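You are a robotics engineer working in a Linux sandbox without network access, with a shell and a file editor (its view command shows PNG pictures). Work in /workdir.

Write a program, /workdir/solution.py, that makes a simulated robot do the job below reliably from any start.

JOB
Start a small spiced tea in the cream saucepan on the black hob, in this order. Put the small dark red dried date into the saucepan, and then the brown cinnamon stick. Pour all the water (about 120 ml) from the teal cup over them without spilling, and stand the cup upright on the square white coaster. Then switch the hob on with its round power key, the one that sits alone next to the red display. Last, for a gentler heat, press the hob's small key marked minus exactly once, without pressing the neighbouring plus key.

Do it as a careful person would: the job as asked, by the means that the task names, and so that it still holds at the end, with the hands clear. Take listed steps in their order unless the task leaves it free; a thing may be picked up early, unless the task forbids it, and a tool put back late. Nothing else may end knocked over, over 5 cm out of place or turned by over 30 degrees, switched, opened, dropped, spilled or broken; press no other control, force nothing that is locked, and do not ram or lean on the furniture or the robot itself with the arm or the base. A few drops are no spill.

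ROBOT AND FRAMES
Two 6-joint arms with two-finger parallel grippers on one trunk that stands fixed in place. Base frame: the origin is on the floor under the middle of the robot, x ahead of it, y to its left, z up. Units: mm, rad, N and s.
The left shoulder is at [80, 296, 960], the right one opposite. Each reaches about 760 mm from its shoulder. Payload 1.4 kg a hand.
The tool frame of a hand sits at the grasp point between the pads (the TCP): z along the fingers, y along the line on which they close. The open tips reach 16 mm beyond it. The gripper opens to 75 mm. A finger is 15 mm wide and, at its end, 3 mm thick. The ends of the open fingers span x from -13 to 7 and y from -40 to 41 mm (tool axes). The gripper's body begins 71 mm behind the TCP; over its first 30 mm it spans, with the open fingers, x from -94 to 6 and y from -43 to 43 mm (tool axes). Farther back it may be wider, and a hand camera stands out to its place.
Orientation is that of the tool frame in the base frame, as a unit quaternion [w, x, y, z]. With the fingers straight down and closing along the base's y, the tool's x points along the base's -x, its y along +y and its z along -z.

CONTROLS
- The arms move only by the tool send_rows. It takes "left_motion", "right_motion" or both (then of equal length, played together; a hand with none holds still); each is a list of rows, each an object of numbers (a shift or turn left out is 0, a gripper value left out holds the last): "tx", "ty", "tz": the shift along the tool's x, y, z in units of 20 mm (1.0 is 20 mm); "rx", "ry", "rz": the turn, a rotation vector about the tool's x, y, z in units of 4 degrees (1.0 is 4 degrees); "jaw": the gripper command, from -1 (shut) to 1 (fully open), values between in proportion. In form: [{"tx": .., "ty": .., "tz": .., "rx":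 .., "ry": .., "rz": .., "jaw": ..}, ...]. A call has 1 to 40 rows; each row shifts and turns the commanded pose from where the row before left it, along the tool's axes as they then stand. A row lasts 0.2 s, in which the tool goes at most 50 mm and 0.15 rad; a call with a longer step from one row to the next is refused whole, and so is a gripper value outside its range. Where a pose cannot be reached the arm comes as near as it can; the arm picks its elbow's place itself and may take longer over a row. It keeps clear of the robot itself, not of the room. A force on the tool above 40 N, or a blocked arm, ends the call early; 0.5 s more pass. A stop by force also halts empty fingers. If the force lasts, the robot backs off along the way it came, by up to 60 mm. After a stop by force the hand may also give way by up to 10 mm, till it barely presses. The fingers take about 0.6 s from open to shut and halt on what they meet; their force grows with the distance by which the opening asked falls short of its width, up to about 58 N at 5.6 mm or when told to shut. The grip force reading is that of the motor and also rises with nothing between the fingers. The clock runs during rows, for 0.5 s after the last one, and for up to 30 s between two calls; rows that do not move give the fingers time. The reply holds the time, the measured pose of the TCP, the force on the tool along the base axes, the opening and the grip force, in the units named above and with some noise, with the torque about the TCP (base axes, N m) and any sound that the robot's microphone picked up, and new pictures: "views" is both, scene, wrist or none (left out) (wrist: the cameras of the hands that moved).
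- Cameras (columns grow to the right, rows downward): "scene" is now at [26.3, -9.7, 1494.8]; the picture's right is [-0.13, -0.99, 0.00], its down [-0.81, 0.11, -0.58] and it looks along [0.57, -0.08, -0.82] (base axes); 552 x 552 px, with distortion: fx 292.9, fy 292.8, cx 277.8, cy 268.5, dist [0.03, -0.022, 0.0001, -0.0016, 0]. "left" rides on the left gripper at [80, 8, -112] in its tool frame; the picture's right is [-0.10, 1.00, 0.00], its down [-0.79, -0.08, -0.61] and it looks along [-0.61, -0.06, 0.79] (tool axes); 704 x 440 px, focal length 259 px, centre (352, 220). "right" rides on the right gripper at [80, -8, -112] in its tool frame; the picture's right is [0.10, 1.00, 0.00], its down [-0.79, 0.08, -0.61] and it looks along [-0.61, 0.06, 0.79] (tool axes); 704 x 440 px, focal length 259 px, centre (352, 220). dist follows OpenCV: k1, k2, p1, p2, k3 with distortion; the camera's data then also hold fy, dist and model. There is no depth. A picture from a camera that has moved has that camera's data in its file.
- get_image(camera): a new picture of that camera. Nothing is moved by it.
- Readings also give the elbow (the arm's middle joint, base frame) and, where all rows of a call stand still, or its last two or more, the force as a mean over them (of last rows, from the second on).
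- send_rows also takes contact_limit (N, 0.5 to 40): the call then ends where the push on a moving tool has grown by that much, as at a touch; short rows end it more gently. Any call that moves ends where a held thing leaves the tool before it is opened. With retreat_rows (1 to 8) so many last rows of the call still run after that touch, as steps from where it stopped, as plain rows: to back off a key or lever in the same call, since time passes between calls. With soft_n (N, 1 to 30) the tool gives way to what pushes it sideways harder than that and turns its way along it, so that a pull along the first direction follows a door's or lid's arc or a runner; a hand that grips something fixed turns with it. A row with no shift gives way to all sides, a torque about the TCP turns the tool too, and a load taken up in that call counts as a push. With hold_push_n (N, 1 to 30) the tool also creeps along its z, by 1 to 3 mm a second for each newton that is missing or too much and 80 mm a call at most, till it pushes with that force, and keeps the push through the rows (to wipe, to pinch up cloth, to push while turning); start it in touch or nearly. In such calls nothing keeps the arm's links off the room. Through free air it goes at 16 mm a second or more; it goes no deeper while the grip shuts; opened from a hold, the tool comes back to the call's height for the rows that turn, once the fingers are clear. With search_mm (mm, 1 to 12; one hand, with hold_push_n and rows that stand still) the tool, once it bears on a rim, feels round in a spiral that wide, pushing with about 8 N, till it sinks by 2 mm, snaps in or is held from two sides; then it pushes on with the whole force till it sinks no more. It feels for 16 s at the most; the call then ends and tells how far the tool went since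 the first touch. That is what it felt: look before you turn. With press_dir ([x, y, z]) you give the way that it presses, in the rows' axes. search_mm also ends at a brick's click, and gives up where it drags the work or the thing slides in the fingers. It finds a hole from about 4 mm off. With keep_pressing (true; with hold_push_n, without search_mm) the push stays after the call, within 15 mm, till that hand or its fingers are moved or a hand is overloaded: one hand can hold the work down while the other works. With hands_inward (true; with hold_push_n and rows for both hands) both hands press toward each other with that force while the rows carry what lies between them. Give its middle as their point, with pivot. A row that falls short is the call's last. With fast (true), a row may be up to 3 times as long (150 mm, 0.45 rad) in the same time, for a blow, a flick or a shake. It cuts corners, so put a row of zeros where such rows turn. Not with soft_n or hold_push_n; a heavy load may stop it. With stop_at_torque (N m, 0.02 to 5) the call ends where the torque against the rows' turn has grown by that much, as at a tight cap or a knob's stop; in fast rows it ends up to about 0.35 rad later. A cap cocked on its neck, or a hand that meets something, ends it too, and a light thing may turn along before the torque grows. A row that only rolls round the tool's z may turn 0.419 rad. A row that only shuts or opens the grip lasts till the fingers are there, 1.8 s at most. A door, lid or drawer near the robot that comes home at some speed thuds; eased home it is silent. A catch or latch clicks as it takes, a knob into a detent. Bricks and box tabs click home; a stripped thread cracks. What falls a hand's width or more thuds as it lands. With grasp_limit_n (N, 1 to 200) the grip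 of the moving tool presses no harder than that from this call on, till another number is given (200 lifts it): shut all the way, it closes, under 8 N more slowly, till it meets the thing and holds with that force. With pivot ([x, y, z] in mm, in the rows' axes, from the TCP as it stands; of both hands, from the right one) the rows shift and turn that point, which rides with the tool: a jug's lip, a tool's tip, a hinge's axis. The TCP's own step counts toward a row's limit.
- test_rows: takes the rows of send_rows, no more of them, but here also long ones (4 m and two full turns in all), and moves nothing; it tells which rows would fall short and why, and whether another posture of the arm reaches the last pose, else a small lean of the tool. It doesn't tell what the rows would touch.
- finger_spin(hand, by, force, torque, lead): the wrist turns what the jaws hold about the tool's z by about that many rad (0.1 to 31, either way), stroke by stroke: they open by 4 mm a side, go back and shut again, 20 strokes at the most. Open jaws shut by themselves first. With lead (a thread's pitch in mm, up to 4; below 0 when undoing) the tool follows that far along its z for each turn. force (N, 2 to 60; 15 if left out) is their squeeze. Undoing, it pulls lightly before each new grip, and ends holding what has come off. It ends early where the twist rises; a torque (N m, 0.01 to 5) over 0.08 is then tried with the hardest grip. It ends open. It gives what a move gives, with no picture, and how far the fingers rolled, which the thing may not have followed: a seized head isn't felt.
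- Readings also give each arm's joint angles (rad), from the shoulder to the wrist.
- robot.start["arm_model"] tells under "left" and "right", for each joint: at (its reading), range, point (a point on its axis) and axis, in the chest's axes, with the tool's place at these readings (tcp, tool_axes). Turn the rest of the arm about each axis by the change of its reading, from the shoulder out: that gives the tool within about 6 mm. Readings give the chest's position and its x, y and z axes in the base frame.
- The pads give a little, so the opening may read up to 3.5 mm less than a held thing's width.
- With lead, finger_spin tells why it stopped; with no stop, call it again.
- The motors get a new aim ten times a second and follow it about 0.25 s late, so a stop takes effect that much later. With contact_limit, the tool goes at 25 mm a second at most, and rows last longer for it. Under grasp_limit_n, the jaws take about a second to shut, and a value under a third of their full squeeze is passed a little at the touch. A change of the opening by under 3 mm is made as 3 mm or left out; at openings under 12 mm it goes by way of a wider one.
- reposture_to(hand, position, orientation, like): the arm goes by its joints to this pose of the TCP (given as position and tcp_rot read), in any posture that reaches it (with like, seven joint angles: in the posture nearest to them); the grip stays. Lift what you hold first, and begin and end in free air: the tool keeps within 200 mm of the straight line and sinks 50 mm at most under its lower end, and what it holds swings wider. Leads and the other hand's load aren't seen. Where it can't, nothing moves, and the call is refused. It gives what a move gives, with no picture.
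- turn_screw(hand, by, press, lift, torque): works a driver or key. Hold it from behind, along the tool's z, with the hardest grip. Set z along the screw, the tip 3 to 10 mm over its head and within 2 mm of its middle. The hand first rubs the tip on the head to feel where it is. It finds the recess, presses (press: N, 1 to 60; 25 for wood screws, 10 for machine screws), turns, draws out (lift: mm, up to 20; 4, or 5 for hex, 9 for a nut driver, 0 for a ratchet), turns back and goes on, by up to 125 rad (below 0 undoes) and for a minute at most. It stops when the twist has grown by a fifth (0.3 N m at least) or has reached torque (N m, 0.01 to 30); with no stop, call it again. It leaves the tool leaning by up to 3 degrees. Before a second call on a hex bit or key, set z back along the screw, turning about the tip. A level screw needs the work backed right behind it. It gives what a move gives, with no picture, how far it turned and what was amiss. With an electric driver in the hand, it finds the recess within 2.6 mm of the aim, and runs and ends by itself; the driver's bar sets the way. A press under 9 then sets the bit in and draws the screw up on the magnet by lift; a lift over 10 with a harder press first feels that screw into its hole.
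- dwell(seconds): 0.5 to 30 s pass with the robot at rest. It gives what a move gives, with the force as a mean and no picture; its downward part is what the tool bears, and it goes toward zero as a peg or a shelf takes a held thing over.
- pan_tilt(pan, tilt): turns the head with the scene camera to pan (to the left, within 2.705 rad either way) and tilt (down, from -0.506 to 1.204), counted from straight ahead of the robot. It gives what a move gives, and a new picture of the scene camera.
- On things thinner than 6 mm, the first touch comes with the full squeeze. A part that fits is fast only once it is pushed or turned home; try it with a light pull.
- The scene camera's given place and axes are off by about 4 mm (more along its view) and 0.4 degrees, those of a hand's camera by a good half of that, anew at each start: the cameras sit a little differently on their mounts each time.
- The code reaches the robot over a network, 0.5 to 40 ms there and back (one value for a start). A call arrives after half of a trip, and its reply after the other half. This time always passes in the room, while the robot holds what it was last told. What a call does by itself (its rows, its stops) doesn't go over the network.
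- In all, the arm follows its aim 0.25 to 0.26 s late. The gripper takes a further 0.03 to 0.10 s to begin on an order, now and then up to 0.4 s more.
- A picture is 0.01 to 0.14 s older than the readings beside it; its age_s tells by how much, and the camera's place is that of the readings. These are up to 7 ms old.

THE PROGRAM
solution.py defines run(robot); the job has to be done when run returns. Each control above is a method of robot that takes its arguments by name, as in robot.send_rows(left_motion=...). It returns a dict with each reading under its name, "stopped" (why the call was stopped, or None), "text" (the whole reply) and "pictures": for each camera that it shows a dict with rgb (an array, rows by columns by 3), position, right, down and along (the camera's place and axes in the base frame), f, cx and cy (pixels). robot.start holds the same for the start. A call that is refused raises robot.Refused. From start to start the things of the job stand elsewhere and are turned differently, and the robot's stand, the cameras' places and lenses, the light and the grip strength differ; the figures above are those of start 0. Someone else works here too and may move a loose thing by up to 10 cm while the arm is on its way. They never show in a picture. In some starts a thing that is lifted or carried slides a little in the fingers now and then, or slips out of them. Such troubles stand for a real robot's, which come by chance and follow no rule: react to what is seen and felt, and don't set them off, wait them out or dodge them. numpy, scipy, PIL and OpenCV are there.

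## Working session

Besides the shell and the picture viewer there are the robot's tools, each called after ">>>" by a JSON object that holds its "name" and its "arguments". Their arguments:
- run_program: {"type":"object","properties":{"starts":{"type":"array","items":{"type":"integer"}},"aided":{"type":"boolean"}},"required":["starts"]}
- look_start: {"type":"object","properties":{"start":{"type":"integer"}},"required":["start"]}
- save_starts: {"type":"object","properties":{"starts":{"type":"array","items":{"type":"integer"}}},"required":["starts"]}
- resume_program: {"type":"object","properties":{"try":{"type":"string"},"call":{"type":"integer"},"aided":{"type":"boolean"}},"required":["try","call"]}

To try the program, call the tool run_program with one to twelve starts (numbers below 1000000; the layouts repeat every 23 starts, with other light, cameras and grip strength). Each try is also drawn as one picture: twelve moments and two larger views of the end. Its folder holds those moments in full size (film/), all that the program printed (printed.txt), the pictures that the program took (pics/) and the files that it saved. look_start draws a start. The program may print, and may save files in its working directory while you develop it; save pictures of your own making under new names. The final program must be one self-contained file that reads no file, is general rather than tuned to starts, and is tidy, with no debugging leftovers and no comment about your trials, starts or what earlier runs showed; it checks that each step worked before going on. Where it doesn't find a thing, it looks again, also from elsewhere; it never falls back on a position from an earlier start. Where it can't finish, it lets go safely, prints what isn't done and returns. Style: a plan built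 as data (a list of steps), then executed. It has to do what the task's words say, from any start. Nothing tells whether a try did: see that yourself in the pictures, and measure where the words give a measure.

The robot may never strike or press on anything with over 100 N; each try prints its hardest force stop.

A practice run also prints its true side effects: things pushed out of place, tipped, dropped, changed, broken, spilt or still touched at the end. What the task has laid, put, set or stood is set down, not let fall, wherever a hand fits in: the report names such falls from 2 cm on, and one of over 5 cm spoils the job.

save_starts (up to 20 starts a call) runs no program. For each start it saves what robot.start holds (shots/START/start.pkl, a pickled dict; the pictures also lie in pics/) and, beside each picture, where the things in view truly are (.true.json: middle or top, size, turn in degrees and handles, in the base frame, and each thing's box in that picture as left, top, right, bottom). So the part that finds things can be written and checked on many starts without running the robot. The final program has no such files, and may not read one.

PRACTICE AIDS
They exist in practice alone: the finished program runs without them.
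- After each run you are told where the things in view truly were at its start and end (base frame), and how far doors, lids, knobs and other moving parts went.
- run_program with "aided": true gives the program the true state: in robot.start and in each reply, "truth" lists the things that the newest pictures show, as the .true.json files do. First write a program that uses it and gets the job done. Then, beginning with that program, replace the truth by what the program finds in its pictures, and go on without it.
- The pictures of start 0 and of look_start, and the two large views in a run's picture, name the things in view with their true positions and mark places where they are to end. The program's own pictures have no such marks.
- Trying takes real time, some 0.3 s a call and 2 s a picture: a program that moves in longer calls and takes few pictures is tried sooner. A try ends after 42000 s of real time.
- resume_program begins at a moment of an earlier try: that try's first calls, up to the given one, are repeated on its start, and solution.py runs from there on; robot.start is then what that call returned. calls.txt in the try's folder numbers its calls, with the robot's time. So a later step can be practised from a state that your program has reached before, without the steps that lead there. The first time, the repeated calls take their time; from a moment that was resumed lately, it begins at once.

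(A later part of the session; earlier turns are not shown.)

```bash
cd /workdir; cat dev/src/40_space.py dev/src/60_hand.py
```

```text
# ---------------------------------------------------------------- planning

def search(cost, low, high, rounds=22, size=110):
    """The cheapest parameters that an evolution finds from a box of first guesses, and their cost."""
    low, high = np.array(low, float), np.array(high, float)
    points = RANDOM.uniform(low, high, (6 * size, len(low)))
    costs = cost(points)
    for done in range(rounds):
        best = np.argsort(costs)[:int(size * (0.4 - 0.25 * done / rounds))]
        points, costs = points[best], costs[best]
        a, b, c = RANDOM.integers(len(points), size=(3, size))
        new = points[np.minimum(a, b)] + RANDOM.uniform(0.2, 1.0, (size, 1)) * (points[b] - points[c])
        new = np.clip(new + 0.002 * (high - low) * RANDOM.normal(size=new.shape), low, high)
        points, costs = np.vstack([points, new]), np.r_[costs, cost(new)]
    return points[costs.argmin()], costs.min()


def spheres(radius, spacing, *points):
    """Rows of (x, y, z, radius) along a chain of points."""
    centres = np.concatenate([line(a, b, spacing) for a, b in zip(points, points[1:])])
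    return np.c_[centres, np.full(len(centres), radius)]


def hand_spheres(opening):
    parts = [spheres(12, 18, (-83, -32, -77), (-5, -32, -77), (-5, 32, -77), (-83, 32, -77), (-83, -32, -77)),
             spheres(30, 24, (-44, 0, -100), (-44, 0, -195)),
             spheres(12, 14, (-15, 0, -125), (80, 0, -125)), spheres(19, 16, (87, -8, -121), (87, 8, -121))]
    for f in fingers(opening):
        parts += [spheres(0, 12, f[0], f[4]), spheres(0, 12, f[2], f[7]),
                  spheres(0, 13, f[1], f[5], f[8], f[3]), spheres(0, 16, f[[1, 3]].mean(0), f[[5, 8]].mean(0))]
    return np.concatenate(parts)


def solid(aside, above):
    """Signed distance to an upright body, from the distances beside it and above its top."""
    return np.hypot(excess(aside), excess(above)) + np.minimum(np.maximum(aside, above), 0)


def post(foot, low_radius, top_radius, height):
    def distance(x, y, z):
        radius = low_radius + (top_radius - low_radius) * np.clip((z - foot[2]) / height, 0, 1)
        return solid(np.hypot(x - foot[0], y - foot[1]) - radius, z - foot[2] - height)
    return distance


def block(foot, frame, half, height):
    def distance(x, y, z):
        along = [abs((x - foot[0]) * axis[0] + (y - foot[1]) * axis[1]) - h for axis, h in zip(frame.T, half)]
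        return solid(solid(*along), z - foot[2] - height)
    return distance


def pot(foot):
    def distance(x, y, z):
        aside = np.hypot(x - foot[0], y - foot[1]) - PAN_RADIUS
        return np.minimum(solid(abs(aside + 1.5) - 1.5, z - foot[2] - PAN_HEIGHT), solid(aside, z - foot[2] - PAN_FLOOR))
    return distance


class Space:
    """The room that one arm has with a given opening and load. All joint angles here are true ones."""
    LINKS = np.linspace(0, 1, 8)[:, None]

    def __init__(self, world, arm, opening=None, load=None, without=()):
        self.kin, self.level = world.kin(arm), world.level
        error = world.errors(arm, arm.q, 0)
        self.low, self.high = arm.kin.low + excess(error), arm.kin.high - excess(-error)
        self.obstacles = [distance for name, distance in world.obstacles().items() if name not in without]
        self.upright = world.in_hand(arm)[1][:, 2] if world.cup_full and world.holder("cup") is arm else None
        self.below = world.est["cup"][:2] if arm.held and arm.held.name != "cup" and "cup" in world.heights else None
        self.hand = hand_spheres(arm.opening if opening is None else opening)
        if arm.held and load is None:
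            load = arm.held.name, *world.in_hand(arm), 0.0
        if load:
            name, origin, frame, slack = load
            points = KINDS[name].shape[::max(len(KINDS[name].shape) // 26, 1)] @ frame.T + origin
            self.hand = np.vstack([self.hand, np.c_[points, np.full(len(points), -slack)]])

    def gaps(self, q):
        """How near hand and arm come to the things, and how near to the worktop."""
        (_, elbow, wrist, centre, tcp), _, tool = self.kin.chain(q)
        hand = self.hand[:, :3] @ np.swapaxes(tool, -1, -2) + tcp[..., None, :]
        links = wrist[..., None, :] + (elbow - wrist)[..., None, :] * self.LINKS
        points = np.concatenate([hand, links, centre[..., None, :]], axis=-2)
        radii = np.r_[self.hand[:, 3], np.full(len(self.LINKS) + 1, 42.0)]
        x, y, z = np.moveaxis(points, -1, 0).astype(np.float32, order="C")
        nearest = np.min([distance(x, y, z) for distance in self.obstacles], axis=0)
        own = np.hypot(x - self.kin.base[0], y - self.kin.base[1])[..., :len(self.hand)].min(axis=-1) - 90
        return np.minimum((nearest - radii).min(axis=-1), own), (z - self.level - radii).min(axis=-1)

    def strain(self, q, far=0.0):
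        """What it costs to be near or past the ends of the joints' ranges, or out of reach by `far`."""
        room = np.minimum(q - self.low, self.high - q)
        return 20 * far + (3000 * excess(-room) + 30 * excess(0.12 - room)).sum(axis=-1)

    def risk(self, q):
        """What it costs to tip a full cup farther than is safe, or to carry anything else over it."""
        position, tool = self.kin.pose(q)
        if self.upright is not None:
            return 3 * excess(np.arccos(np.clip((tool @ self.upright)[..., 2], -1, 1)) / DEG, 30)
        return 0.0 if self.below is None else 0.2 * excess(85 - norm(position[..., :2] - self.below))

    def detour(self, start, q):
        """What it costs to get from a posture to others: the way, and the risks on it and at its end."""
        return 1.5 * norm(q - start) + self.risk(q) + 0.1 * sum(self.risk(start + t * (q - start)) for t in (1 / 3, 2 / 3))

    def cost(self, q, far, margin, floor=None):
        """Strain, plus the lack of `margin` from the things and of `floor` (else `margin`) from the worktop."""
        total = self.strain(q, far)
        near = total < 400
        gap, height = self.gaps(q[near])
        lack = excess(np.maximum(margin - gap, (margin if floor is None else floor) - height))
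        total[near] += np.minimum(3 * lack + 12 * excess(lack, 0.6 * margin), 400)
        total[~near] += 400
        return total

    def pose_cost(self, position, tool, margin, floor=None):
        return self.cost(*self.kin.joints(position, tool), margin, floor)

    def route(self, start, goal, margin):
        """Waypoints from start to goal that keep the margin, or near the ends the gap that the ends have."""
        ends = np.array([start, goal])
        end_gaps, end_places = np.minimum(*self.gaps(ends)), self.kin.pose(ends)[0]

        def measure(vias, steps):
            nodes = np.concatenate([np.broadcast_to(start, (len(vias), 1, 6)), vias.reshape(len(vias), -1, 6),
                                    np.broadcast_to(goal, (len(vias), 1, 6))], axis=1)
            legs, parts = np.diff(nodes, axis=1), (np.arange(steps) + 0.5) / steps
            q = (nodes[:, :-1, None] + legs[:, :, None] * parts[:, None]).reshape(len(vias), -1, 6)
            away = norm(self.kin.pose(q)[0][:, :, None] - end_places)
            wanted = np.minimum((end_gaps - 2 + 0.25 * away).min(axis=2), margin)
            lack = excess(wanted - np.minimum(*self.gaps(q))) + excess(self.risk(q), self.risk(start))
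            return lack.max(axis=1), lack.mean(axis=1) + 2 * norm(legs * (2, 2, 1.5, 1, 1, 0.6)).sum(axis=1)

        best, least = np.zeros(0), measure(np.zeros((1, 0)), 60)[0][0]
        for count in (1, 2):
            if least > 1:
                low = np.tile(np.maximum(ends.min(axis=0) - 0.7, self.low + 0.03), count)
                high = np.tile(np.minimum(ends.max(axis=0) + 0.7, self.high - 0.03), count)
                vias, _ = search(lambda v: sum(measure(v, 24 // (count + 1))), low, high, 10 + 6 * count, 50)
                lack = measure(vias[None], 40)[0][0]
                best, least = (vias, lack) if lack < least else (best, least)
        if least > 0.6 * margin:
            raise Again("no free way was found")
        return [*best.reshape(-1, 6), goal]
# ---------------------------------------------------------------- moving and looking with one hand

class Hand:
    """Moves one arm in true joint angles and poses, as the world's estimate has them."""
    REST = np.array([-1.2, -0.35, 1.65, 1.2, np.pi / 2, 0.0])
    TALLEST = 270   # over the worktop: no thing on it is taken to reach so high
    HINDERED = 12   # an arm that stays so far from its goal has met something

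    def __init__(self, world, arm):
        self.world, self.arm = world, arm
        self.calibrated = self.resting = False
        self.trail = []     # the postures by which the hand came into a tight place

    @property
    def kin(self):
        return self.world.kin(self.arm)

    @property
    def q(self):
        return self.world.joints(self.arm)

    @property
    def pose(self):
        return self.world.tool(self.arm)

    def space(self, **options):
        return Space(self.world, self.arm, **options)

    def joints(self, position, tool):
        return self.kin.joints(position, tool)[0]

    def motor_angles(self, path):
        way = np.clip(self.arm.way + (path[-1] - [self.q, *path][-2]) / self.arm.BACKLASH, -1, 1)
        return [q - self.world.errors(self.arm, q, way) for q in path]

    def go(self, path, pace=1.0, within=None, free=True):
        """Follow waypoints; with `within`, nudge on till the TCP is that near the last one."""
        self.resting = False
        for _ in range(3):
            stopped = self.arm.follow(self.motor_angles(path), pace, free)
            self.check_hold()
            if stopped:
                raise Again(f"the {self.arm.name} arm was stopped: {stopped}")
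            path, miss = path[-1:], norm(self.pose[0] - self.kin.pose(path[-1])[0])
            if within is None or miss < within:
                return
        if miss > self.HINDERED:
            raise Again(f"the {self.arm.name} arm is hindered")

    def check_hold(self):
        """Notice when what the hand held is no longer between the fingers."""
        arm = self.arm
        if arm.held and arm.opening < 0.5 * WIDTHS[arm.held.name]:
            name = arm.held.name
            self.world.let_go(arm)
            self.world.forget(name)
            raise Again(f"the {name} slipped out of the fingers")

    def creep(self, path, pace, **options):
        """Go into a tight place, and remember the way out."""
        self.trail += [self.q, *path[:-1]]
        self.go(path, pace, **options)

    def back_off(self):
        """Leave a tight place by the way the hand came, from as far as it got."""
        trail, self.trail = self.trail, []
        if trail:
            self.go(trail[norm(trail - self.q).argmin()::-1], 0.6, free=False)

    def withdraw(self, shift, pace):
        """Leave a tight place in a straight line if the arm can, else upwards by the shoulder alone."""
        (position, tool), self.trail = self.pose, []
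        q, far = self.kin.joints(line(position, position + shift, 30)[1:], tool)
        if self.space().strain(q, far).max() > 30:
            q = [raised(self.q, norm(shift) / norm((position - self.kin.base)[:2]))]
        self.go(list(q), pace)

    def travel(self, goal, margin=35):
        self.back_off()
        held = self.arm.held
        self.go(self.space().route(self.q, goal, margin), 0.5 if held and held.name == "cup" else 1.0)

    def tap(self, down, up, force):
        """In one call, go down to a posture, press slowly up to a force, and go up again. Returns the reply."""
        arm, (down, up) = self.arm, (self.motor_angles([down]), self.motor_angles([up]))
        rows = arm.rows(down, 0.15)
        for share in line([0], [force], 1.5)[1:, 0]:
            arm.weight = -share
            rows += arm.rows(down, 1.0)
        arm.weight = 0.0
        arm.send(rows + [STILL] + arm.rows(up, 0.5) + [STILL])
        return arm.reply

    def rest(self):
        """Fold the arm up and aside, out of the head's view."""
        if not self.resting:
            self.travel(self.REST, 45)
            self.resting = True

    def unfold_blind(self):
        """Go to rest before anything has been seen: straight up, and then round above everything."""
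        self.withdraw(150 * Z, 1.0)
        self.go([np.r_[self.q[0], self.REST[1:]], self.REST])
        self.resting = True

    def look(self):
        return self.world.look(self.arm)

    def room_in_view(self):
        """How far each pixel of the hand's camera is from the picture's edge, the hand and what it holds."""
        arm, parts = self.arm, [np.vstack([*fingers(self.arm.opening), RAILS])]
        if arm.held:
            origin, frame = self.world.in_hand(arm)
            parts.append(origin + KINDS[arm.held.name].shape @ frame.T)
        hidden = np.pad(np.zeros(np.round(2 * arm.lens.centre[::-1] - 2).astype(int), np.uint8), 1, constant_values=1)
        for part in parts:
            paint(hidden, arm.lens.project(part))
        return cv2.distanceTransform(1 - hidden, cv2.DIST_L2, 3)

    def look_at(self, points, distance, roll=None, floor=60):
        """Go where the camera has a clear, steep view of the points, and look."""
        self.back_off()
        space, lens, now, room = self.space(), self.arm.lens, self.q, self.room_in_view()
        points, along = np.reshape(points, (-1, 3)), np.arange(25.0, 300, 12)[:, None]

        def cost(q):
            position, tool = self.kin.pose(q)
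            rays = (position + tool @ lens.position)[:, None] - points
            length, pixels = norm(rays), lens.project((points - position[:, None]) @ tool)
            sight = np.moveaxis(points[:, None] + along * (rays / length[..., None])[:, :, None], -1, 0)
            clear = np.min([gap(*sight.astype(np.float32)) for gap in space.obstacles], axis=(0, 3))
            view = (0.1 * abs(length - distance) + 3 * excess(14 - clear) + 40 * excess(0.9 - rays[..., 2] / length)
                    + 0.7 * excess(60 - sample_at(room, pixels)) + 0.02 * norm(pixels - lens.centre))
            return (view.mean(axis=1) + space.cost(q, 0, 50, floor) + space.detour(now, q)
                    + (0 if roll is None else 15 * abs(q[:, 5] - roll)))

        self.travel(search(cost, space.low, space.high, 30)[0], 45)
        return self.look()

    def calibrate(self, work):
        """Learn the arm's errors from two high views. A view that does not match the head's is not learnt from."""
        world, good = self.world, 0
        landmarks = [name for name in ("hob", "pan", "cup", "coaster") if name in world.heights][:2]
        points = [work + 30 * Z]
        for name in landmarks:
            points += [world.placed(name, p) for p in (KEYS.values() if name == "hob" else [KINDS[name].shape.mean(0)])]
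        for roll in (0.6, -0.6, 0.0, 1.1, -1.1):
            if good < 2:
                before = world.est.copy(), dict(world.heights)
                self.look_at(points, 400, roll, self.TALLEST)
                if world.seen >= set(landmarks):
                    good += 1
                else:
                    world.est, world.heights = before
        if not good:
            raise Again(f"the {self.arm.name} hand's camera does not show what the head's does")
        self.calibrated = True

    def doubt(self):
        """Have the arm's errors learnt anew before its next use."""
        for part, spread in self.world.ARM_ERRORS.items():
            self.world.est.loosen(f"{self.arm.name} {part}", 0.15 * spread)
        self.calibrated = False


def raised(q, angle):
    """The same posture with the shoulder turned up."""
    return q - np.array([0, angle, 0, 0, 0, 0])
```

```bash
cd /workdir; cat dev/src/70_job.py dev/src/80_cup.py dev/src/90_run.py
```

```text
# ---------------------------------------------------------------- the job

class Job:
    """The skills that the plan's steps are made of. Each can be begun again after it has raised Again."""
    SQUEEZE = {"date": 14.0, "stick": 14.0, "cup": 200.0}
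    OPENINGS = {"date": 44.0, "stick": 34.0}
    TILTS = np.array([28, 44, 60, 76, 92, 108]) * DEG     # the water stays in at the second and is out at the last
    KEY_FORCES = (3.0, 8.0, 15.0, 25.0)
    FEASIBLE = 90   # the highest cost of a pose that is still used

    def __init__(self, robot):
        self.robot, self.world = robot, World(robot)
        self.hands = [Hand(self.world, arm) for arm in self.world.arms]
        self.pressed = set()

    def use(self, *points):
        """The hand that is best placed for these points, made ready; the other one rests."""
        hand = min(self.hands, key=lambda h: (not h.arm.held, max(norm((p - h.kin.base)[:2]) for p in points)))
        for other in self.hands:
            if other is not hand:
                other.rest()
        if not hand.calibrated:
            hand.calibrate(points[0])
        return hand

    def holding(self, name):
        return next((hand for hand in self.hands if hand.arm is self.world.holder(name)), None)

    def clear_hands(self):
        for hand in self.hands:
            hand.back_off()
            if not hand.arm.held:
                hand.rest()

    def take_stock(self):
        """After trouble: look at everything again, and trust no empty hand that was at work."""
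        for hand in self.hands:
            if hand.calibrated and not hand.resting and not hand.arm.held:
                hand.doubt()
        self.world.look()

    def give_up(self):
        """Set down whatever is held where it was taken from, and leave the hands clear."""
        for hand in self.hands:
            if held := hand.arm.held:
                hand.travel(raised(held.taken_at, 0.12))
                hand.creep([held.taken_at], 0.3, free=False)
                self.release(hand)
        self.clear_hands()

    # ------------------------------------------------------------ finding

    def turn_head(self, point):
        head = np.array(self.robot.start["pictures"]["scene"]["position"])
        self.robot.pan_tilt(pan=float(np.arctan2(point[1], point[0])),
                            tilt=float(np.clip(np.arctan2(head[2] - point[2], norm(point[:2])), 0.5, 1.2)))

    def survey(self):
        for hand in self.hands:
            if not hand.resting:
                hand.unfold_blind()
        self.world.look()
        self.find(*THINGS)
        self.turn_head(self.world.middle())
        self.world.look()

    def find(self, *names):
        """Look for those of the things whose places are not known, with the head and then with a hand."""
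        world = self.world

        def missing():
            return [name for name in names if name not in world.heights]

        if not missing():
            return
        self.clear_hands()
        for bearing in (0.0, -0.5, 0.5):
            if missing():
                self.turn_head(turn(2, bearing) @ (500, 0, world.level))
                world.look()
        middle = world.middle()
        self.turn_head(middle)
        pan = [world.pose("pan")[0] + 20 * Z] if "pan" in world.heights else []
        for target in [*pan, middle, *(middle + circle(150, 0, 6))]:
            if missing():
                self.use(target).look_at(target, 380, floor=Hand.TALLEST)
        if missing():
            raise Failed("these could not be found: " + ", ".join(missing()))

    def sees(self, hand, name):
        """Whether the hand's camera, or else the head's, shows the thing."""
        hand.look()
        if name not in self.world.seen:
            self.world.look()
        return name in self.world.seen

    def look_again(self, hand, name):
        """Get a good view of a thing, and search for it if it is not in its place."""
        hand.look_at(self.world.pose(name)[0] + 10 * Z, 300)
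        if name not in self.world.seen and name != "hob":
            self.world.forget(name)
            self.find(name)

    def close_in(self, hand, name, plan, stages, may_hide=False):
        """Come up to a thing by stages, looking at each one, and plan anew whenever it has been moved.

        `plan()` gives a function from a stage to joint angles, which follows the newest estimate; that is returned.
        Unless the hand `may_hide` the thing, it steps back for a better view when the thing does not show.
        """
        world = self.world
        for _ in range(4):
            posture = plan()
            for number, stage in enumerate(stages):
                before = world.pose(name)
                if number:
                    hand.creep([posture(stage)], 0.5, within=3)
                else:
                    hand.travel(posture(stage))
                if not self.sees(hand, name) and not may_hide:
                    self.look_again(hand, name)
                    may_hide = not world.has_moved(name, *before)
                    break
                if world.has_moved(name, *before):
                    break
            else:
                return posture
        raise Again(f"the {name} does not stay in its place")

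    # ------------------------------------------------------------ taking and leaving

    def best(self, what, cost, low, high, rounds=22):
        choice, least = search(cost, low, high, rounds)
        if least > self.FEASIBLE:
            raise Again(f"there is no room to {what}")
        return choice

    def grasp(self, hand, name):
        """Shut the fingers on a thing and check that they have it."""
        arm, opening = hand.arm, hand.arm.opening
        arm.grip(0, self.SQUEEZE[name])
        if not -5 < arm.opening - WIDTHS[name] < 10:
            arm.grip(opening)
            raise Again(f"the fingers missed the {name}")
        self.world.take_up(arm, name)

    def release(self, hand):
        name = hand.arm.held.name
        self.world.let_go(hand.arm)
        hand.arm.grip(WIDTHS[name] + 14)
        if name == "cup":
            hand.withdraw(-95 * hand.pose[1][:, 2], 0.4)
        hand.back_off()

    # ------------------------------------------------------------ date and cinnamon

    def plan_pinch(self, hand, name):
        """A function from the distance still to go to joint angles that bring the fingertips down round a thing."""
        world, long = self.world, name == "stick"
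        space = hand.space(opening=self.OPENINGS[name], without=(name, "hob") if world.heights[name] > 10 else (name,))

        def pose(x, distance):
            heading, lean, side, along, across, slant = np.moveaxis(x[..., None], -2, 0)
            origin, frame = world.pose(name)
            tool = pointing(np.arctan2(frame[1, 0], frame[0, 0]) + heading[..., 0], lean[..., 0], side[..., 0])
            position = origin + along * frame[:, 0] + across * tool[..., 1] - tool @ TIP
            position[..., 2] = origin[2] + 1 - (np.vstack(fingers(WIDTHS[name])) @ tool[..., 2, :, None]).min(axis=(-2, -1))
            position[..., :2] += (4 * tool[..., 2])[..., :2]
            return position + distance * ((1 - slant) * Z - slant * tool[..., 2]), tool

        def cost(x):
            heading, lean, side, along, across, slant = x.T
            room = np.max([space.pose_cost(*pose(x, distance), 14, -10) for distance in (0, 25, 55)], axis=0)
            return (0.5 * (room + space.pose_cost(*pose(x, 90), 20)) + abs(np.sin(heading)) * (60 if long else 20)
                    + 4 * abs(lean - 0.3) + 25 * abs(side) + 0.3 * abs(along) + abs(across) + slant)

        far = 24 if long else 0
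        choice = self.best(f"take the {name}", cost, (-1.6, -0.9, -0.45, -far, -7, 0), (4.7, 0.9, 0.45, far, 7, 1), 30)
        return lambda distance: hand.joints(*pose(choice, distance))

    def pick(self, name):
        hand = self.use(self.world.pose(name)[0], self.world.pose("pan")[0])
        hand.back_off()
        hand.arm.grip(self.OPENINGS[name])
        posture = self.close_in(hand, name, lambda: self.plan_pinch(hand, name), (90, 30))
        hand.creep([posture(11)], 0.4, within=2)
        hand.creep([posture(0)], 0.3, free=False)
        self.grasp(hand, name)
        hand.back_off()
        hand.look()
        return hand

    def plan_lowering(self, hand, name):
        """From height to joint angles that take the held thing to the pan's floor, the rim between hand and camera."""
        world = self.world
        origin, frame = world.in_hand(hand.arm)
        centre = origin + frame @ KINDS[name].shape.mean(axis=0)
        space = hand.space(opening=WIDTHS[name] + 14, load=(name, origin, frame, 6.0))
        away = world.pose("pan")[0] - hand.kin.base

        def joints(x):
            tool = pointing(np.arctan2(away[1], away[0]) + x[..., 3], x[..., 4], x[..., 5], x[..., 6])
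            return hand.kin.joints(world.pose("pan")[0] + x[..., :3] - tool @ centre, tool)

        def cost(x):
            q, far = joints(x)
            return (sum(space.cost(raised(q, angle), far, 9) for angle in (0, 0.04, 0.09))
                    + 0.5 * x[:, 2] + 2 * excess(norm(x[:, :2]), 65) + 0.03 * norm(x[:, :2]))

        choice = self.best(f"put the {name} into the pan", cost,
                           (-70, -70, 12, -0.6, 0, -0.4, -0.5), (70, 70, 48, 0.6, 1.3, 0.4, 0.5), 34)
        return lambda height: raised(joints(choice)[0], height / norm(away[:2]))

    def in_pan(self, name):
        return self.world.heights.get(name) == HOB_HEIGHT + PAN_FLOOR

    def put_in_pan(self, name):
        self.find("pan", name)
        if self.in_pan(name) and not self.holding(name):
            return
        hand = self.holding(name) or self.pick(name)
        for height in (130, 85):
            posture = self.close_in(hand, "pan", lambda: self.plan_lowering(hand, name), (height,))
        hand.creep([posture(25)], 0.4, within=3)
        hand.creep([posture(0)], 0.3, free=False)
        self.release(hand)
        self.look_again(hand, name)
        if not self.in_pan(name):
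            raise Again(f"the {name} is not in the pan")
    # ------------------------------------------------------------ the cup

    def standing_pose(self, name, heading, origin, frame):
        """The tool's pose when a cup with this pose in the hand stands upright in the cup's or the coaster's place."""
        foot = self.world.pose(name)[0] + Z * COASTER_HEIGHT * (name == "coaster")
        tool = turn(2, heading) @ np.swapaxes(frame, -1, -2)
        return foot - (tool @ origin[..., None])[..., 0], tool

    @staticmethod
    def cup_grip(pitch, height):
        """The cup's pose in a hand that comes down on it from the side by `pitch`, camera uppermost."""
        frame = np.swapaxes(pointing(0.0, np.pi / 2 - pitch, 0.0, np.pi), -1, -2)
        return -frame[..., 2] * np.asarray(height)[..., None], frame

    def take_cup(self):
        hand = self.use(*(self.world.pose(name)[0] for name in ("cup", "coaster", "pan")))
        hand.back_off()
        hand.arm.grip(OPEN)

        def plan():
            space = hand.space(without=("cup",))

            def cost(x):
                total = 25 * abs(x[:, 2] - 48 * DEG) + 0.2 * abs(x[:, 3] - 55)
                for name, heading, share in (("cup", x[:, 0], 1.0), ("coaster", x[:, 1], 0.5)):
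                    position, tool = self.standing_pose(name, heading, *self.cup_grip(x[:, 2], x[:, 3]))
                    for back in (0, 95):
                        total += share * space.pose_cost(position - back * tool[..., 2], tool, 20, 12)
                return total

            heading, _, pitch, height = self.best("take the cup", cost,
                                                  (-3.5, -3.5, 35 * DEG, 45), (3.5, 3.5, 60 * DEG, 68), 28)

            def posture(back):
                position, tool = self.standing_pose("cup", heading, *self.cup_grip(pitch, height))
                return hand.joints(position - back * tool[:, 2], tool)
            return posture

        posture = self.close_in(hand, "cup", plan, (100, 60, 35))
        hand.creep([posture(0)], 0.3, within=3)
        self.grasp(hand, "cup")
        hand.withdraw(50 * Z, 0.4)
        hand.look()
        return hand

    def plan_pour(self, hand):
        """A function from the cup's tilt to joint angles that keep its lip low over the pan."""
        space, now, (origin, frame) = hand.space(), hand.q, self.world.in_hand(hand.arm)
        first, last = self.TILTS[0], self.TILTS[-1]

        def course(x, tilt):
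            return x[..., :5] + x[..., 5:] * (tilt - first) / (last - first)

        def joints(x, tilt):
            at = course(x, tilt)
            tipped = turn(2, at[..., 3]) @ turn(1, tilt)
            tool = tipped @ turn(2, at[..., 4]) @ frame.T
            lip = self.world.pose("pan")[0] + PAN_HEIGHT * Z + at[..., :3]
            return hand.kin.joints(lip - tipped @ (CUP_RIM, 0, CUP_HEIGHT) - tool @ origin, tool)

        def cost(x):
            total, before = 0, None
            for tilt in self.TILTS:
                (q, far), at = joints(x, tilt), course(x, tilt)
                total += space.cost(q, far, 16)
                total += space.detour(now, q) if before is None else 2 * norm(q - before) ** 2
                before = q
                if tilt > first:
                    lands = norm(at[:, :2] + 20 * turn(2, at[:, 3])[:, :2, 0])
                    total += 0.04 * (lands + at[:, 2]) + excess(np.maximum(lands, norm(at[:, :2])), 55)
            return total

        choice = self.best("pour", cost, (-110, -110, 0, -4, -4, -90, -90, -110, -1.3, -1.3),
                           (110, 110, 120, 4, 4, 90, 90, 20, 1.3, 1.3), 60)
        return lambda tilt: joints(choice, tilt)[0]

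    def pour(self):
        world = self.world
        self.find("cup", "coaster", "pan")
        hand = self.holding("cup") or self.take_cup()
        tipped = self.close_in(hand, "pan", lambda: self.plan_pour(hand), self.TILTS[:1])
        hand.creep([tipped(tilt) for tilt in np.linspace(self.TILTS[1], self.TILTS[-1], 11)], 0.3, free=False)
        hand.arm.weight = WEIGHTS["cup"]
        self.robot.dwell(seconds=2.5)
        hand.look()
        hand.check_hold()
        emptied = "cup" in world.seen and world.pose("cup")[1][2, 2] < np.cos(98 * DEG)
        hand.back_off()
        if not emptied:
            raise Again("the cup was not seen to be tipped right over")
        world.cup_full = False

    def plan_standing(self, hand):
        """A function from height to joint angles that hold the cup upright over the coaster's middle."""
        space = hand.space(opening=OPEN, load=())

        def pose(heading, height):
            position, tool = self.standing_pose("coaster", heading, *self.world.in_hand(hand.arm))
            return position + height * Z, tool

        def cost(x):
            position, tool = pose(x[:, 0], 0)
            return (space.pose_cost(position, tool, 20, 10) + space.pose_cost(position + 60 * Z, tool, 30)
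                    + space.pose_cost(position - 95 * tool[..., 2], tool, 20)
                    + 2 * norm(hand.joints(position, tool) - hand.q))

        heading, = self.best("stand the cup on the coaster", cost, [-np.pi], [np.pi], 6)
        return lambda height: hand.joints(*pose(heading, height))

    def on_coaster(self):
        return not self.holding("cup") and norm(self.world.est["cup"][:2] - self.world.est["coaster"][:2]) < 15

    def stand_cup(self):
        world = self.world
        self.find("cup", "coaster")
        if self.on_coaster():
            return
        hand = self.holding("cup") or self.take_cup()
        world.look()
        posture = self.close_in(hand, "coaster", lambda: self.plan_standing(hand), (60,), may_hide=True)
        hand.creep([posture(14)], 0.4, within=3)
        hand.arm.weight = 0.0
        hand.creep([posture(-4)], 0.2, free=False)
        self.release(hand)
        for name in ("cup", "coaster"):
            if not self.sees(hand, name):
                self.look_again(hand, name)
        if not self.on_coaster():
            raise Again("the cup does not stand on the middle of the coaster")

    # ------------------------------------------------------------ the keys

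    def plan_press(self, hand, key):
        """A function from height to joint angles that hold the corner of the shut fingertips over a key."""
        world, space = self.world, hand.space(without=("hob",))

        def pose(x, height):
            tool = pointing(x[..., 0], x[..., 1])
            return world.placed("hob", KEYS[key]) + height * Z - tool @ (1, 0, 16), tool

        def cost(x):
            return (sum(space.pose_cost(*pose(x, height), 25) for height in (0, 80)) + 15 * abs(x[:, 1] - 0.3)
                    + 3 * abs(hand.joints(*pose(x, 0))[:, 5]))

        choice = self.best(f"press the {key} key", cost, (-2.5, 0.2), (2.5, 0.8), 10)
        return lambda height: hand.joints(*pose(choice, height))

    def press(self, key):
        """Press a key once. It is pressed again, harder, only if it has not clicked and the display is the same."""
        world = self.world
        if key in self.pressed:
            return
        hand = self.use(*world.placed("hob", np.array(list(KEYS.values()))))
        hand.back_off()
        hand.arm.grip(0)
        posture, sighted = self.plan_press(hand, key), False
        hand.travel(posture(80))
        for force in self.KEY_FORCES:
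            for height in (80, 50, 35):
                hand.go([posture(height)], 0.5, within=3)
                before = hand.look().digit()
                sighted |= key in world.seen
            if not sighted:
                raise Again(f"the {key} key does not show in front of the fingers")
            hand.go([posture(18)], 0.4, within=2)
            clicked = "click" in hand.tap(posture(0), posture(35), force)["text"]
            hand.trail = [posture(80), posture(35)]
            if differ(before, hand.look().digit()) or clicked:
                self.pressed.add(key)
                return
            hand.back_off()
        raise Failed(f"the {key} key does not answer")
# ---------------------------------------------------------------- the plan

@dataclass(frozen=True)
class Step:
    what: str
    skill: object
    arguments: tuple = ()


PLAN = [
    Step("find the things", Job.survey),
    Step("put the date into the saucepan", Job.put_in_pan, ("date",)),
    Step("put the cinnamon stick into the saucepan", Job.put_in_pan, ("stick",)),
    Step("pour the water over them", Job.pour),
    Step("stand the cup on the coaster", Job.stand_cup),
    Step("switch the hob on", Job.press, ("power",)),
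    Step("press minus once", Job.press, ("minus",)),
    Step("take the hands away", Job.clear_hands),
]
ATTEMPTS = 6


def carry_out(job, step):
    for _ in range(ATTEMPTS):
        try:
            return step.skill(job, *step.arguments)
        except Again as trouble:
            print(f"Trying again to {step.what}: {trouble}.")
            job.take_stock()
    raise Failed("it went amiss too often")


def run(robot):
    job = Job(robot)
    for number, step in enumerate(PLAN):
        try:
            carry_out(job, step)
        except (Failed, robot.Refused) as reason:
            print(f"Stopping, as {reason}. Not done: " + "; ".join(left.what for left in PLAN[number:]) + ".")
            with suppress(Failed, robot.Refused):
                carry_out(job, Step("let go safely", Job.give_up))
            return
    print("The tea is started.")
```

```bash
cd /workdir; cat dev/src/50_world.py
```

```text
# ---------------------------------------------------------------- what the robot believes

@dataclass
class Spot:
    """A patch of a picture, and the place (x, y, turn) and height at which a thing would look like it."""
    patch: Patch
    place: np.ndarray
    height: float
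    fit: float


@dataclass
class Held:
    """A thing in a hand, its pose in the tool frame as it was taken, and the arm's posture then."""
    name: str
    origin: np.ndarray
    frame: np.ndarray
    taken_at: np.ndarray


class World:
    """The places of the things and the errors of arms and cameras, kept up to date from pictures."""
    ARM_ERRORS = {"offset": np.array([0.5, 0.6, 0.7, 4.0, 1.8, 5.0]) * DEG,
                  "play": np.full(6, 0.16 * DEG),
                  "sag": np.full(3, 0.5 * DEG),
                  "wander": np.array([0.06, 0.08, 0.1, 0.15, 0.15, 0.2]) * DEG,
                  "shift": np.full(3, 40.0),
                  "tilt": np.full(2, 0.8 * DEG),
                  "stretch": np.full(3, 2.0),
                  "mount": np.r_[1.5, 1.5, 2.0, np.full(3, 0.22 * DEG)]}
    USUAL_ERRORS = {"play": -0.2 * DEG, "sag": 0.3 * DEG}
    TCP_ERROR = 4.0     # in the posture in which the arm starts
    SCENE_MOUNT = np.r_[4.0, 4.0, 6.0, np.full(3, 0.4 * DEG)]
    SLIP = np.r_[2.5, 1.5, 2.5, np.array([1.5, 4.0, 1.5]) * DEG]
    MEMORY = 0.7    # the joint travel over which the wander is forgotten

    def __init__(self, robot):
        self.robot, self.est = robot, Estimate()
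        self.arms = [Arm(robot, name) for name in ("left", "right")]
        self.heights = {}       # of the things found, over the worktop
        self.seen = set()       # the things that the last picture showed
        self.cup_full = True
        self.est.reset("level", 750, [40])
        self.est.reset("scene mount", 0, self.SCENE_MOUNT)
        for arm in self.arms:
            for part, spread in self.ARM_ERRORS.items():
                self.est.reset(f"{arm.name} {part}", self.USUAL_ERRORS.get(part, 0), spread)
            self.est = self.est.refined([f"{arm.name} {part}" for part in ("offset", "shift", "tilt")],
                                        lambda est: self.tool(arm, est)[0] - arm.kin.pose(arm.q)[0],
                                        np.full(3, self.TCP_ERROR), 0, self.est)

    @property
    def level(self):
        return self.est["level"][0]

    def errors(self, arm, q, way, est=None):
        """True joint angles minus motor angles."""
        offset, play, sag, wander = ((est or self.est)[f"{arm.name} {part}"] for part in list(self.ARM_ERRORS)[:4])
        reach = norm(np.array(arm.kin.chain(q)[0])[:, :2] - arm.kin.base[:2])
        levers = (reach[3:].mean() - reach[:3]) / (400, 300, 150) - 1
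        fresh = np.exp(-norm(q - arm.seen_at) / self.MEMORY)
        return offset + play * way + wander * fresh + np.r_[0, sag * levers, 0, 0]

    def joints(self, arm, est=None):
        return arm.q + self.errors(arm, arm.q, arm.way, est)

    def kin(self, arm, est=None):
        """The arm's true kinematics."""
        return arm.kin.altered(*((est or self.est)[f"{arm.name} {part}"] for part in ("shift", "tilt", "stretch")))

    def tool(self, arm, est=None):
        return self.kin(arm, est).pose(self.joints(arm, est))

    def in_hand(self, arm, est=None):
        slip = (est or self.est)[arm.held.name + " slip"]
        swivel = rotation(slip[3:])
        return swivel @ arm.held.origin + slip[:3], swivel @ arm.held.frame

    def holder(self, name):
        return next((arm for arm in self.arms if arm.held and arm.held.name == name), None)

    def pose(self, name, est=None):
        """The middle of a thing's foot, and its axes."""
        est, arm = est or self.est, self.holder(name)
        if arm:
            (position, tool), (origin, frame) = self.tool(arm, est), self.in_hand(arm, est)
            return position + tool @ origin, tool @ frame
        x, y, yaw = est[name]
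        return np.array([x, y, est["level"][0] + self.heights[name]]), turn(2, yaw)

    def placed(self, name, points, est=None):
        origin, frame = self.pose(name, est)
        return origin + points @ frame.T

    def has_moved(self, name, origin, frame):
        """Whether a thing is no longer about in this pose."""
        now, now_frame = self.pose(name)
        return norm(now - origin) > 15 or (name in ("date", "stick") and abs(frame[:, 0] @ now_frame[:, 0]) < 0.93)

    def put(self, name, place, height, spread=30.0):
        self.est.reset(name, place, [spread, spread, spread * DEG])
        self.heights[name] = height

    def forget(self, name):
        self.heights.pop(name, None)

    def middle(self):
        """The middle of the job's things that have been found."""
        places = [self.pose(name)[0] for name in THINGS if name in self.heights]
        if not places:
            raise Failed("none of the things is to be seen")
        return np.mean(places, axis=0)

    def take_up(self, arm, name):
        """Note that a thing is now in the hand, where the closing fingers have pushed it."""
        (position, tool), (origin, frame) = self.tool(arm), self.pose(name)
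        origin, frame = tool.T @ (origin - position), tool.T @ frame
        if KINDS[name].period:
            frame = turn(2, -np.arctan(frame[1, 0] / frame[0, 0])) @ frame
        arm.held = Held(name, origin - Y * (origin + frame @ KINDS[name].shape.mean(axis=0))[1], frame, self.joints(arm))
        arm.weight = WEIGHTS[name] + WEIGHTS["water"] * (name == "cup" and self.cup_full)
        self.est.reset(name + " slip", 0, self.SLIP)

    def let_go(self, arm):
        name = arm.held.name
        origin, frame = self.pose(name)
        arm.held, arm.weight = None, 0.0
        self.put(name, np.r_[origin[:2], np.arctan2(frame[1, 0], frame[0, 0])], self.support(name, lambda _: origin))

    def support(self, name, point_at):
        """The height of what a thing rests on, if at each height it would be at `point_at(height)`."""
        if name == "pan":
            return HOB_HEIGHT
        rests = {"pan": (HOB_HEIGHT + PAN_FLOOR, lambda p: norm(p) < PAN_RADIUS),
                 "hob": (HOB_HEIGHT, lambda p: all(abs(p) < HOB_HALF)),
                 "coaster": (COASTER_HEIGHT, lambda p: all(abs(p) < COASTER_HALF))}
        for other in {"date": rests, "stick": rests, "cup": ["coaster"]}.get(name, ()):
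            if other in self.heights:
                (origin, frame), (height, contains) = self.pose(other), rests[other]
                if contains(((point_at(height) - origin) @ frame)[:2]):
                    return height
        return 0.0

    def obstacles(self):
        """For each name, the function that gives the distance of points from that thing."""
        makers = {"pan": lambda origin, frame: pot(origin),
                  "hob": lambda origin, frame: block(origin, frame, HOB_HALF, HOB_HEIGHT + 2),
                  "cup": lambda origin, frame: post(origin, CUP_FOOT, CUP_RIM, CUP_HEIGHT),
                  "date": lambda origin, frame: post(origin, 12, 12, 18),
                  "stick": lambda origin, frame: block(origin, frame, (35, 6), 12)}
        found = {name: make(*self.pose(name)) for name, make in makers.items()
                 if name in self.heights and not self.holder(name)}
        found["robot"] = block(np.zeros(3), np.eye(3), PLATFORM[:2], PLATFORM[2])
        if "hob" in self.heights:
            origin, frame = self.pose("hob")
            for name, (x, y, *half, height) in BLOCKS.items():
                found[name] = block(origin + frame @ (x, y, 0), frame, half, height)
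            for name, (x, y, *size) in POSTS.items():
                found[name] = post(origin + frame @ (x, y, 0), *size)
        return found

    # ------------------------------------------------------------ looking

    def look(self, arm=None):
        """Take a picture with an arm's camera, or else with the head's, and learn from it."""
        still = arm or self.arms[0]
        reply = self.robot.send_rows(**{still.name + "_motion": [STILL]}, views="wrist" if arm else "scene")
        for each in self.arms:
            each.take(reply)
        view = View(self, Picture(reply["pictures"][arm.name if arm else "scene"]), arm)
        view.study()
        return view


class View:
    """One picture, matched with what the robot believes."""
    FARTHEST_MOVE = 150

    def __init__(self, world, picture, arm):
        self.world, self.picture, self.arm = world, picture, arm
        for each in world.arms:
            world.est.fade(each.name + " wander", np.exp(-norm(each.q - each.seen_at) / world.MEMORY),
                           world.ARM_ERRORS["wander"])
            each.seen_at = each.q
            if each.held:
                world.est.loosen(each.held.name + " slip", 0.5 * world.SLIP)
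        for name in {"date", "stick", "cup"} & set(world.heights):
            world.est.loosen(name, (0.3, 0.3, DEG))
        self.robot_mask = self.robot_pixels()

    def camera(self, est=None):
        est, stated = est or self.world.est, self.picture.stated
        position, axes = stated.position, stated.axes
        if self.arm:
            (read, read_tool), (true, tool) = self.arm.kin.pose(self.arm.q), self.world.tool(self.arm, est)
            position, axes = true + tool @ read_tool.T @ (position - read), tool @ read_tool.T @ axes
        mount = est[(self.arm.name if self.arm else "scene") + " mount"]
        return Camera(position + axes @ mount[:3], axes @ rotation(mount[3:]), stated.focal, stated.centre)

    def robot_pixels(self):
        mask, camera = self.picture.blank(), self.camera()
        for arm in self.world.arms:
            (*links, position), _, tool = self.world.kin(arm).chain(self.world.joints(arm))
            for part in fingers(arm.opening) + [RAILS]:
                if camera.depth(position + part @ tool.T).min() > 10:
                    paint(mask, camera.project(position + part @ tool.T))
            balls = hand_spheres(arm.opening)
            balls[:, :3] = position + balls[:, :3] @ tool.T
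            for *centre, radius in [] if arm is self.arm else np.vstack([balls, spheres(48, 25, *links)]):
                depth = camera.depth(np.array(centre))
                if depth > radius + 20:
                    at = np.clip(camera.project(np.array(centre)), -5000, 5000).astype(int)
                    cv2.circle(mask, at.tolist(), int(1.15 * radius * camera.focal[0] / depth), 1, -1)
        return cv2.dilate(mask, disc(7 if self.arm else 3))

    def hidden(self, name, camera):
        """The pixels that show the robot, or something that it holds other than the named thing."""
        mask = self.robot_mask
        for other in (arm.held.name for arm in self.world.arms if arm.held and arm.held.name != name):
            load = camera.project(self.world.placed(other, KINDS[other].shape))
            mask = mask | cv2.dilate(paint(self.picture.blank(), load), disc(7))
        return mask

    def shows(self, name, camera, points):
        """Which points of a thing are in the picture with nothing in front of them."""
        world, pixels = self.world, camera.project(points)
        free = (sample_at(self.hidden(name, camera), pixels, 1.0) == 0) & (camera.depth(points) > 40)
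        free &= ((pixels > 8) & (pixels < self.picture.size - 9)).all(axis=1)
        ways, along = camera.position - points, np.arange(8.0, 330, 7)
        rays = points[:, None] + ways[:, None] * np.minimum(along / norm(ways)[:, None], 1)[..., None]
        for other, distance in world.obstacles().items():
            if other != name:
                free &= (distance(*rays.transpose(2, 0, 1)) > np.minimum(0.2 * along - 2, 4)).all(axis=1)
        return free

    def fitted(self, name, camera, patch, height, yaw):
        """The spot at which a thing with this turn covers the patch best."""
        kind, frame, picture = KINDS[name], turn(2, yaw), self.picture
        shape = kind.shape @ frame.T
        z = self.world.level + height + shape[:, 2].mean()
        target = camera.on_level(middle(patch.outline), z)
        origin = target - shape.mean(axis=0)
        for _ in range(3):
            model = picture.silhouette(camera, origin + shape)
            if model is not None:
                origin += target - camera.on_level(middle(model), z)
        fit, _ = overlap(patch.outline, picture.silhouette(camera, origin + shape))
        return Spot(patch, np.r_[origin[:2], yaw], height, fit)

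    def plausible(self, name, point, patch):
        """Whether the thing could be at this point: within reach, and a small one on the worktop or the hob."""
        world = self.world
        if point[0] < PLATFORM[0] or min(norm((point - arm.kin.base)[:2]) for arm in world.arms) > 800:
            return False
        if name in world.heights and norm(point[:2] - world.est[name][:2]) > self.FARTHEST_MOVE:
            return False
        if name not in ("date", "stick", "coaster"):
            return True
        return ("hob" in world.heights and 30 < norm(point - world.placed("hob", DISPLAY)) < 700
                and (patch.worktop > 0.5 or point[2] > world.level + HOB_HEIGHT))

    def spot(self, name, camera):
        """The spot in the picture that is most likely the thing, or None."""
        world, kind, spots = self.world, KINDS[name], []
        half = world.level + kind.shape[:, 2].mean()
        for patch in self.picture.patches(kind, self.robot_mask):
            height = world.support(name, lambda h: camera.on_level(middle(patch.outline), half + h))
            if self.plausible(name, camera.on_level(middle(patch.outline), half + height), patch):
                yaw = long_axis(camera.on_level(patch.outline, half + height)[:, :2])
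                spots.append(self.fitted(name, camera, patch, height, yaw))
                if name == "coaster" and patch.size > 8:
                    spots += [self.fitted(name, camera, patch, height, yaw)
                              for yaw in np.arange(0, kind.period, 7.5 * DEG)]
        last = world.est[name][:2] if name in world.heights else None
        spots = [spot for spot in spots if spot.fit > kind.sure and camera.depth(self.at_spot(spot, kind.shape)).min() > 60]
        return max(spots, default=None,
                   key=lambda spot: spot.fit - (0 if last is None else norm(spot.place[:2] - last) / 600))

    def hob_spot(self, camera):
        """The spot at which the picture has a red display in a row with three light keys on black, or None."""
        light = cv2.GaussianBlur(self.picture.image[..., 1], (0, 0), 1.5)
        keys, frames = np.array(list(KEYS.values())) - DISPLAY, turn(2, np.arange(360) * DEG)
        around = keys[:, None] + circle(23, 0, 6)
        body = corners((-110, -50, 10, 70, 120), (-100, -70), (HOB_HEIGHT,)) - DISPLAY
        spots = []
        for patch in self.picture.patches(GLOW, self.robot_mask):
            display = camera.on_level(middle(patch.outline), self.world.level + DISPLAY[2])
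            pixels = (camera.project(display + np.einsum("aij,...j->a...i", frames, p)) for p in (keys, around, body))
            on_keys, beside, behind = (sample_at(light, each, np.nan) for each in pixels)
            score = (on_keys - np.median(beside, axis=2) - excess(beside.mean(axis=2), 0.6)).min(axis=1)
            score = np.nan_to_num(score - excess(behind.std(axis=1), 0.12) - excess(np.median(behind, axis=1), 0.6))
            origin = display - frames[score.argmax()] @ DISPLAY
            if score.max() > 0.08 and self.plausible("hob", origin, patch):
                spots.append(Spot(patch, np.r_[origin[:2], score.argmax() * DEG], 0.0, score.max()))
        return max(spots, default=None, key=lambda spot: spot.fit)

    def at_spot(self, spot, points):
        return np.r_[spot.place[:2], self.world.level + spot.height] + points @ turn(2, spot.place[2]).T

    def marks(self, spots, camera):
        """Rough sightings of the things at their spots, but for those that are partly hidden or lie in the pan."""
        found = []
        for name, spot in spots.items():
            if name == "hob":
                points, noise = KEYS.values(), 5 * camera.focal[0] / camera.depth(self.at_spot(spot, DISPLAY))
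            else:
                points, noise = [KINDS[name].shape.mean(axis=0)], 1 + spot.patch.size * (1 - spot.fit) / 4
            if spot.patch.whole and spot.height <= HOB_HEIGHT:
                found += [Sighting.of_spot(name, p, camera.project(self.at_spot(spot, p)), noise) for p in points]
        return found

    def edge_sightings(self, est, reach, play=0.0):
        """What the picture shows of the keys, and of outlines within `reach` pixels or `play` mm of those in `est`."""
        world, camera, found = self.world, self.camera(est), []
        for name, kind in KINDS.items():
            if name not in world.heights:
                continue
            shape = kind.shape[camera.depth(world.placed(name, kind.shape, est)) > 20]
            if len(shape) < 0.6 * len(kind.shape):
                continue
            points = world.placed(name, shape, est)
            weights, normals = outline(camera, points, 28 if camera.depth(points).min() > 70 else 70)
            free = self.shows(name, camera, weights @ points)
            if free.sum() < 6:
                continue
            weights, normals, pixels = weights[free], normals[free], camera.project(weights[free] @ points)
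            scale = camera.focal[0] / camera.depth(weights @ points).mean()
            rough, loose = kind.rough * scale, play * scale * (not world.holder(name))
            offsets = self.picture.edges(kind, pixels, normals, np.ceil(max(reach + rough, loose)),
                                         self.hidden(name, camera))
            clear = np.isfinite(offsets)
            if clear.mean() > 0.6 and clear.sum() >= 6:
                pixels = pixels + normals * offsets[:, None]
                found.append(Sighting(name, weights[clear] @ shape, pixels[clear], normals[clear],
                                      np.hypot(0.5, rough), np.hypot(0.3, 0.5 * rough), np.hypot(0.5, rough)))
        if "hob" in world.heights:
            for key, point in KEYS.items():
                rim = world.placed("hob", point + circle(KEY_RADIUS + 2, 0, 8), est)
                if self.shows("hob", camera, rim).all():
                    if (pixel := self.picture.ring(camera, rim.mean(axis=0), 12)) is not None:
                        found.append(Sighting.of_spot("hob", point, pixel, 0.6, key))
        return found

    def explain(self, sightings, guess):
        """The world's estimate refined by the sightings."""
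        world = self.world
        if not sightings:
            return guess
        names, arms = {"level", "scene mount"}, {self.arm}
        for sighting in sightings:
            arms.add(world.holder(sighting.name))
            names.add(sighting.name + " slip" * bool(world.holder(sighting.name)))
        names |= {f"{arm.name} {part}" for arm in arms if arm for part in world.ARM_ERRORS}

        def misses(est):
            camera = self.camera(est)
            return np.concatenate([((camera.project(world.placed(s.name, s.points, est)) - s.pixels) * s.normals).sum(1)
                                   for s in sightings])

        noise = np.concatenate([np.full(len(s.points), s.noise) for s in sightings])
        shared = block_diag(*[s.shift ** 2 * s.normals @ s.normals.T + s.swell ** 2 for s in sightings])
        return world.est.refined(sorted(names), misses, noise, shared, guess)

    def digit(self):
        """The glow of the hob's display, as seen from above."""
        origin, frame = self.world.pose("hob")
        view = self.picture.top_view(self.camera(), origin + frame @ DISPLAY, frame, (18, 18), 0.5)
        return excess(GLOW.colour(*view.transpose(2, 0, 1))).astype(np.float32)

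    def misfit(self, name, spot, est):
        """How far a patch speaks against the thing's place in `est`: it must fit worse there, and stick out."""
        expected = self.picture.silhouette(self.camera(est), self.world.placed(name, KINDS[name].shape, est))
        fit, inside = overlap(spot.patch.outline, expected)
        return min(spot.fit - fit, 1 - inside)

    def in_full(self, name, spot, camera):
        """Whether all of a thing at this spot would be in view."""
        points = self.at_spot(spot, KINDS[name].shape)
        return self.shows(name, camera, outline(camera, points, 20)[0] @ points).mean() > 0.85

    def study(self):
        """Line the picture up by patches of colour, notice what is new or has moved, then refine by edges."""
        world, camera, spots = self.world, self.camera(), {}
        for name in (name for name in THINGS if not world.holder(name)):
            spot = self.hob_spot(camera) if name == "hob" else self.spot(name, camera)
            if spot and name not in world.heights and spot.patch.whole:
                world.put(name, spot.place, spot.height)
            if spot and name in world.heights:
                spots[name] = spot
        marks = self.marks(spots, camera)
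        spots.pop("hob", None)
        guess = self.explain(marks, world.est)
        guess = self.explain(marks + (sightings := self.edge_sightings(guess, 6, 10)), guess)
        for name, spot in spots.items():
            if self.misfit(name, spot, guess) > (0.2 if any(s.name == name for s in sightings) else 0.08):
                moved = self.spot(name, self.camera(guess))
                if moved and self.in_full(name, moved, self.camera(guess)):
                    world.put(name, moved.place, moved.height)
                    guess = self.explain(marks, world.est)
        for reach in (6, 3):
            sightings = self.edge_sightings(guess, reach)
            guess = self.explain(sightings, guess)
        world.est = guess if sightings else world.est
        world.seen = {s.name for s in sightings if not s.key}
        world.seen |= {name for name, spot in spots.items() if self.misfit(name, spot, world.est) < 0.15}
        for s in sightings:
            point = world.placed(s.name, s.points[0])
            if s.key and norm(self.camera().on_level(s.pixels[0], point[2]) - point) < 4:
                world.seen |= {"hob", s.key}
```

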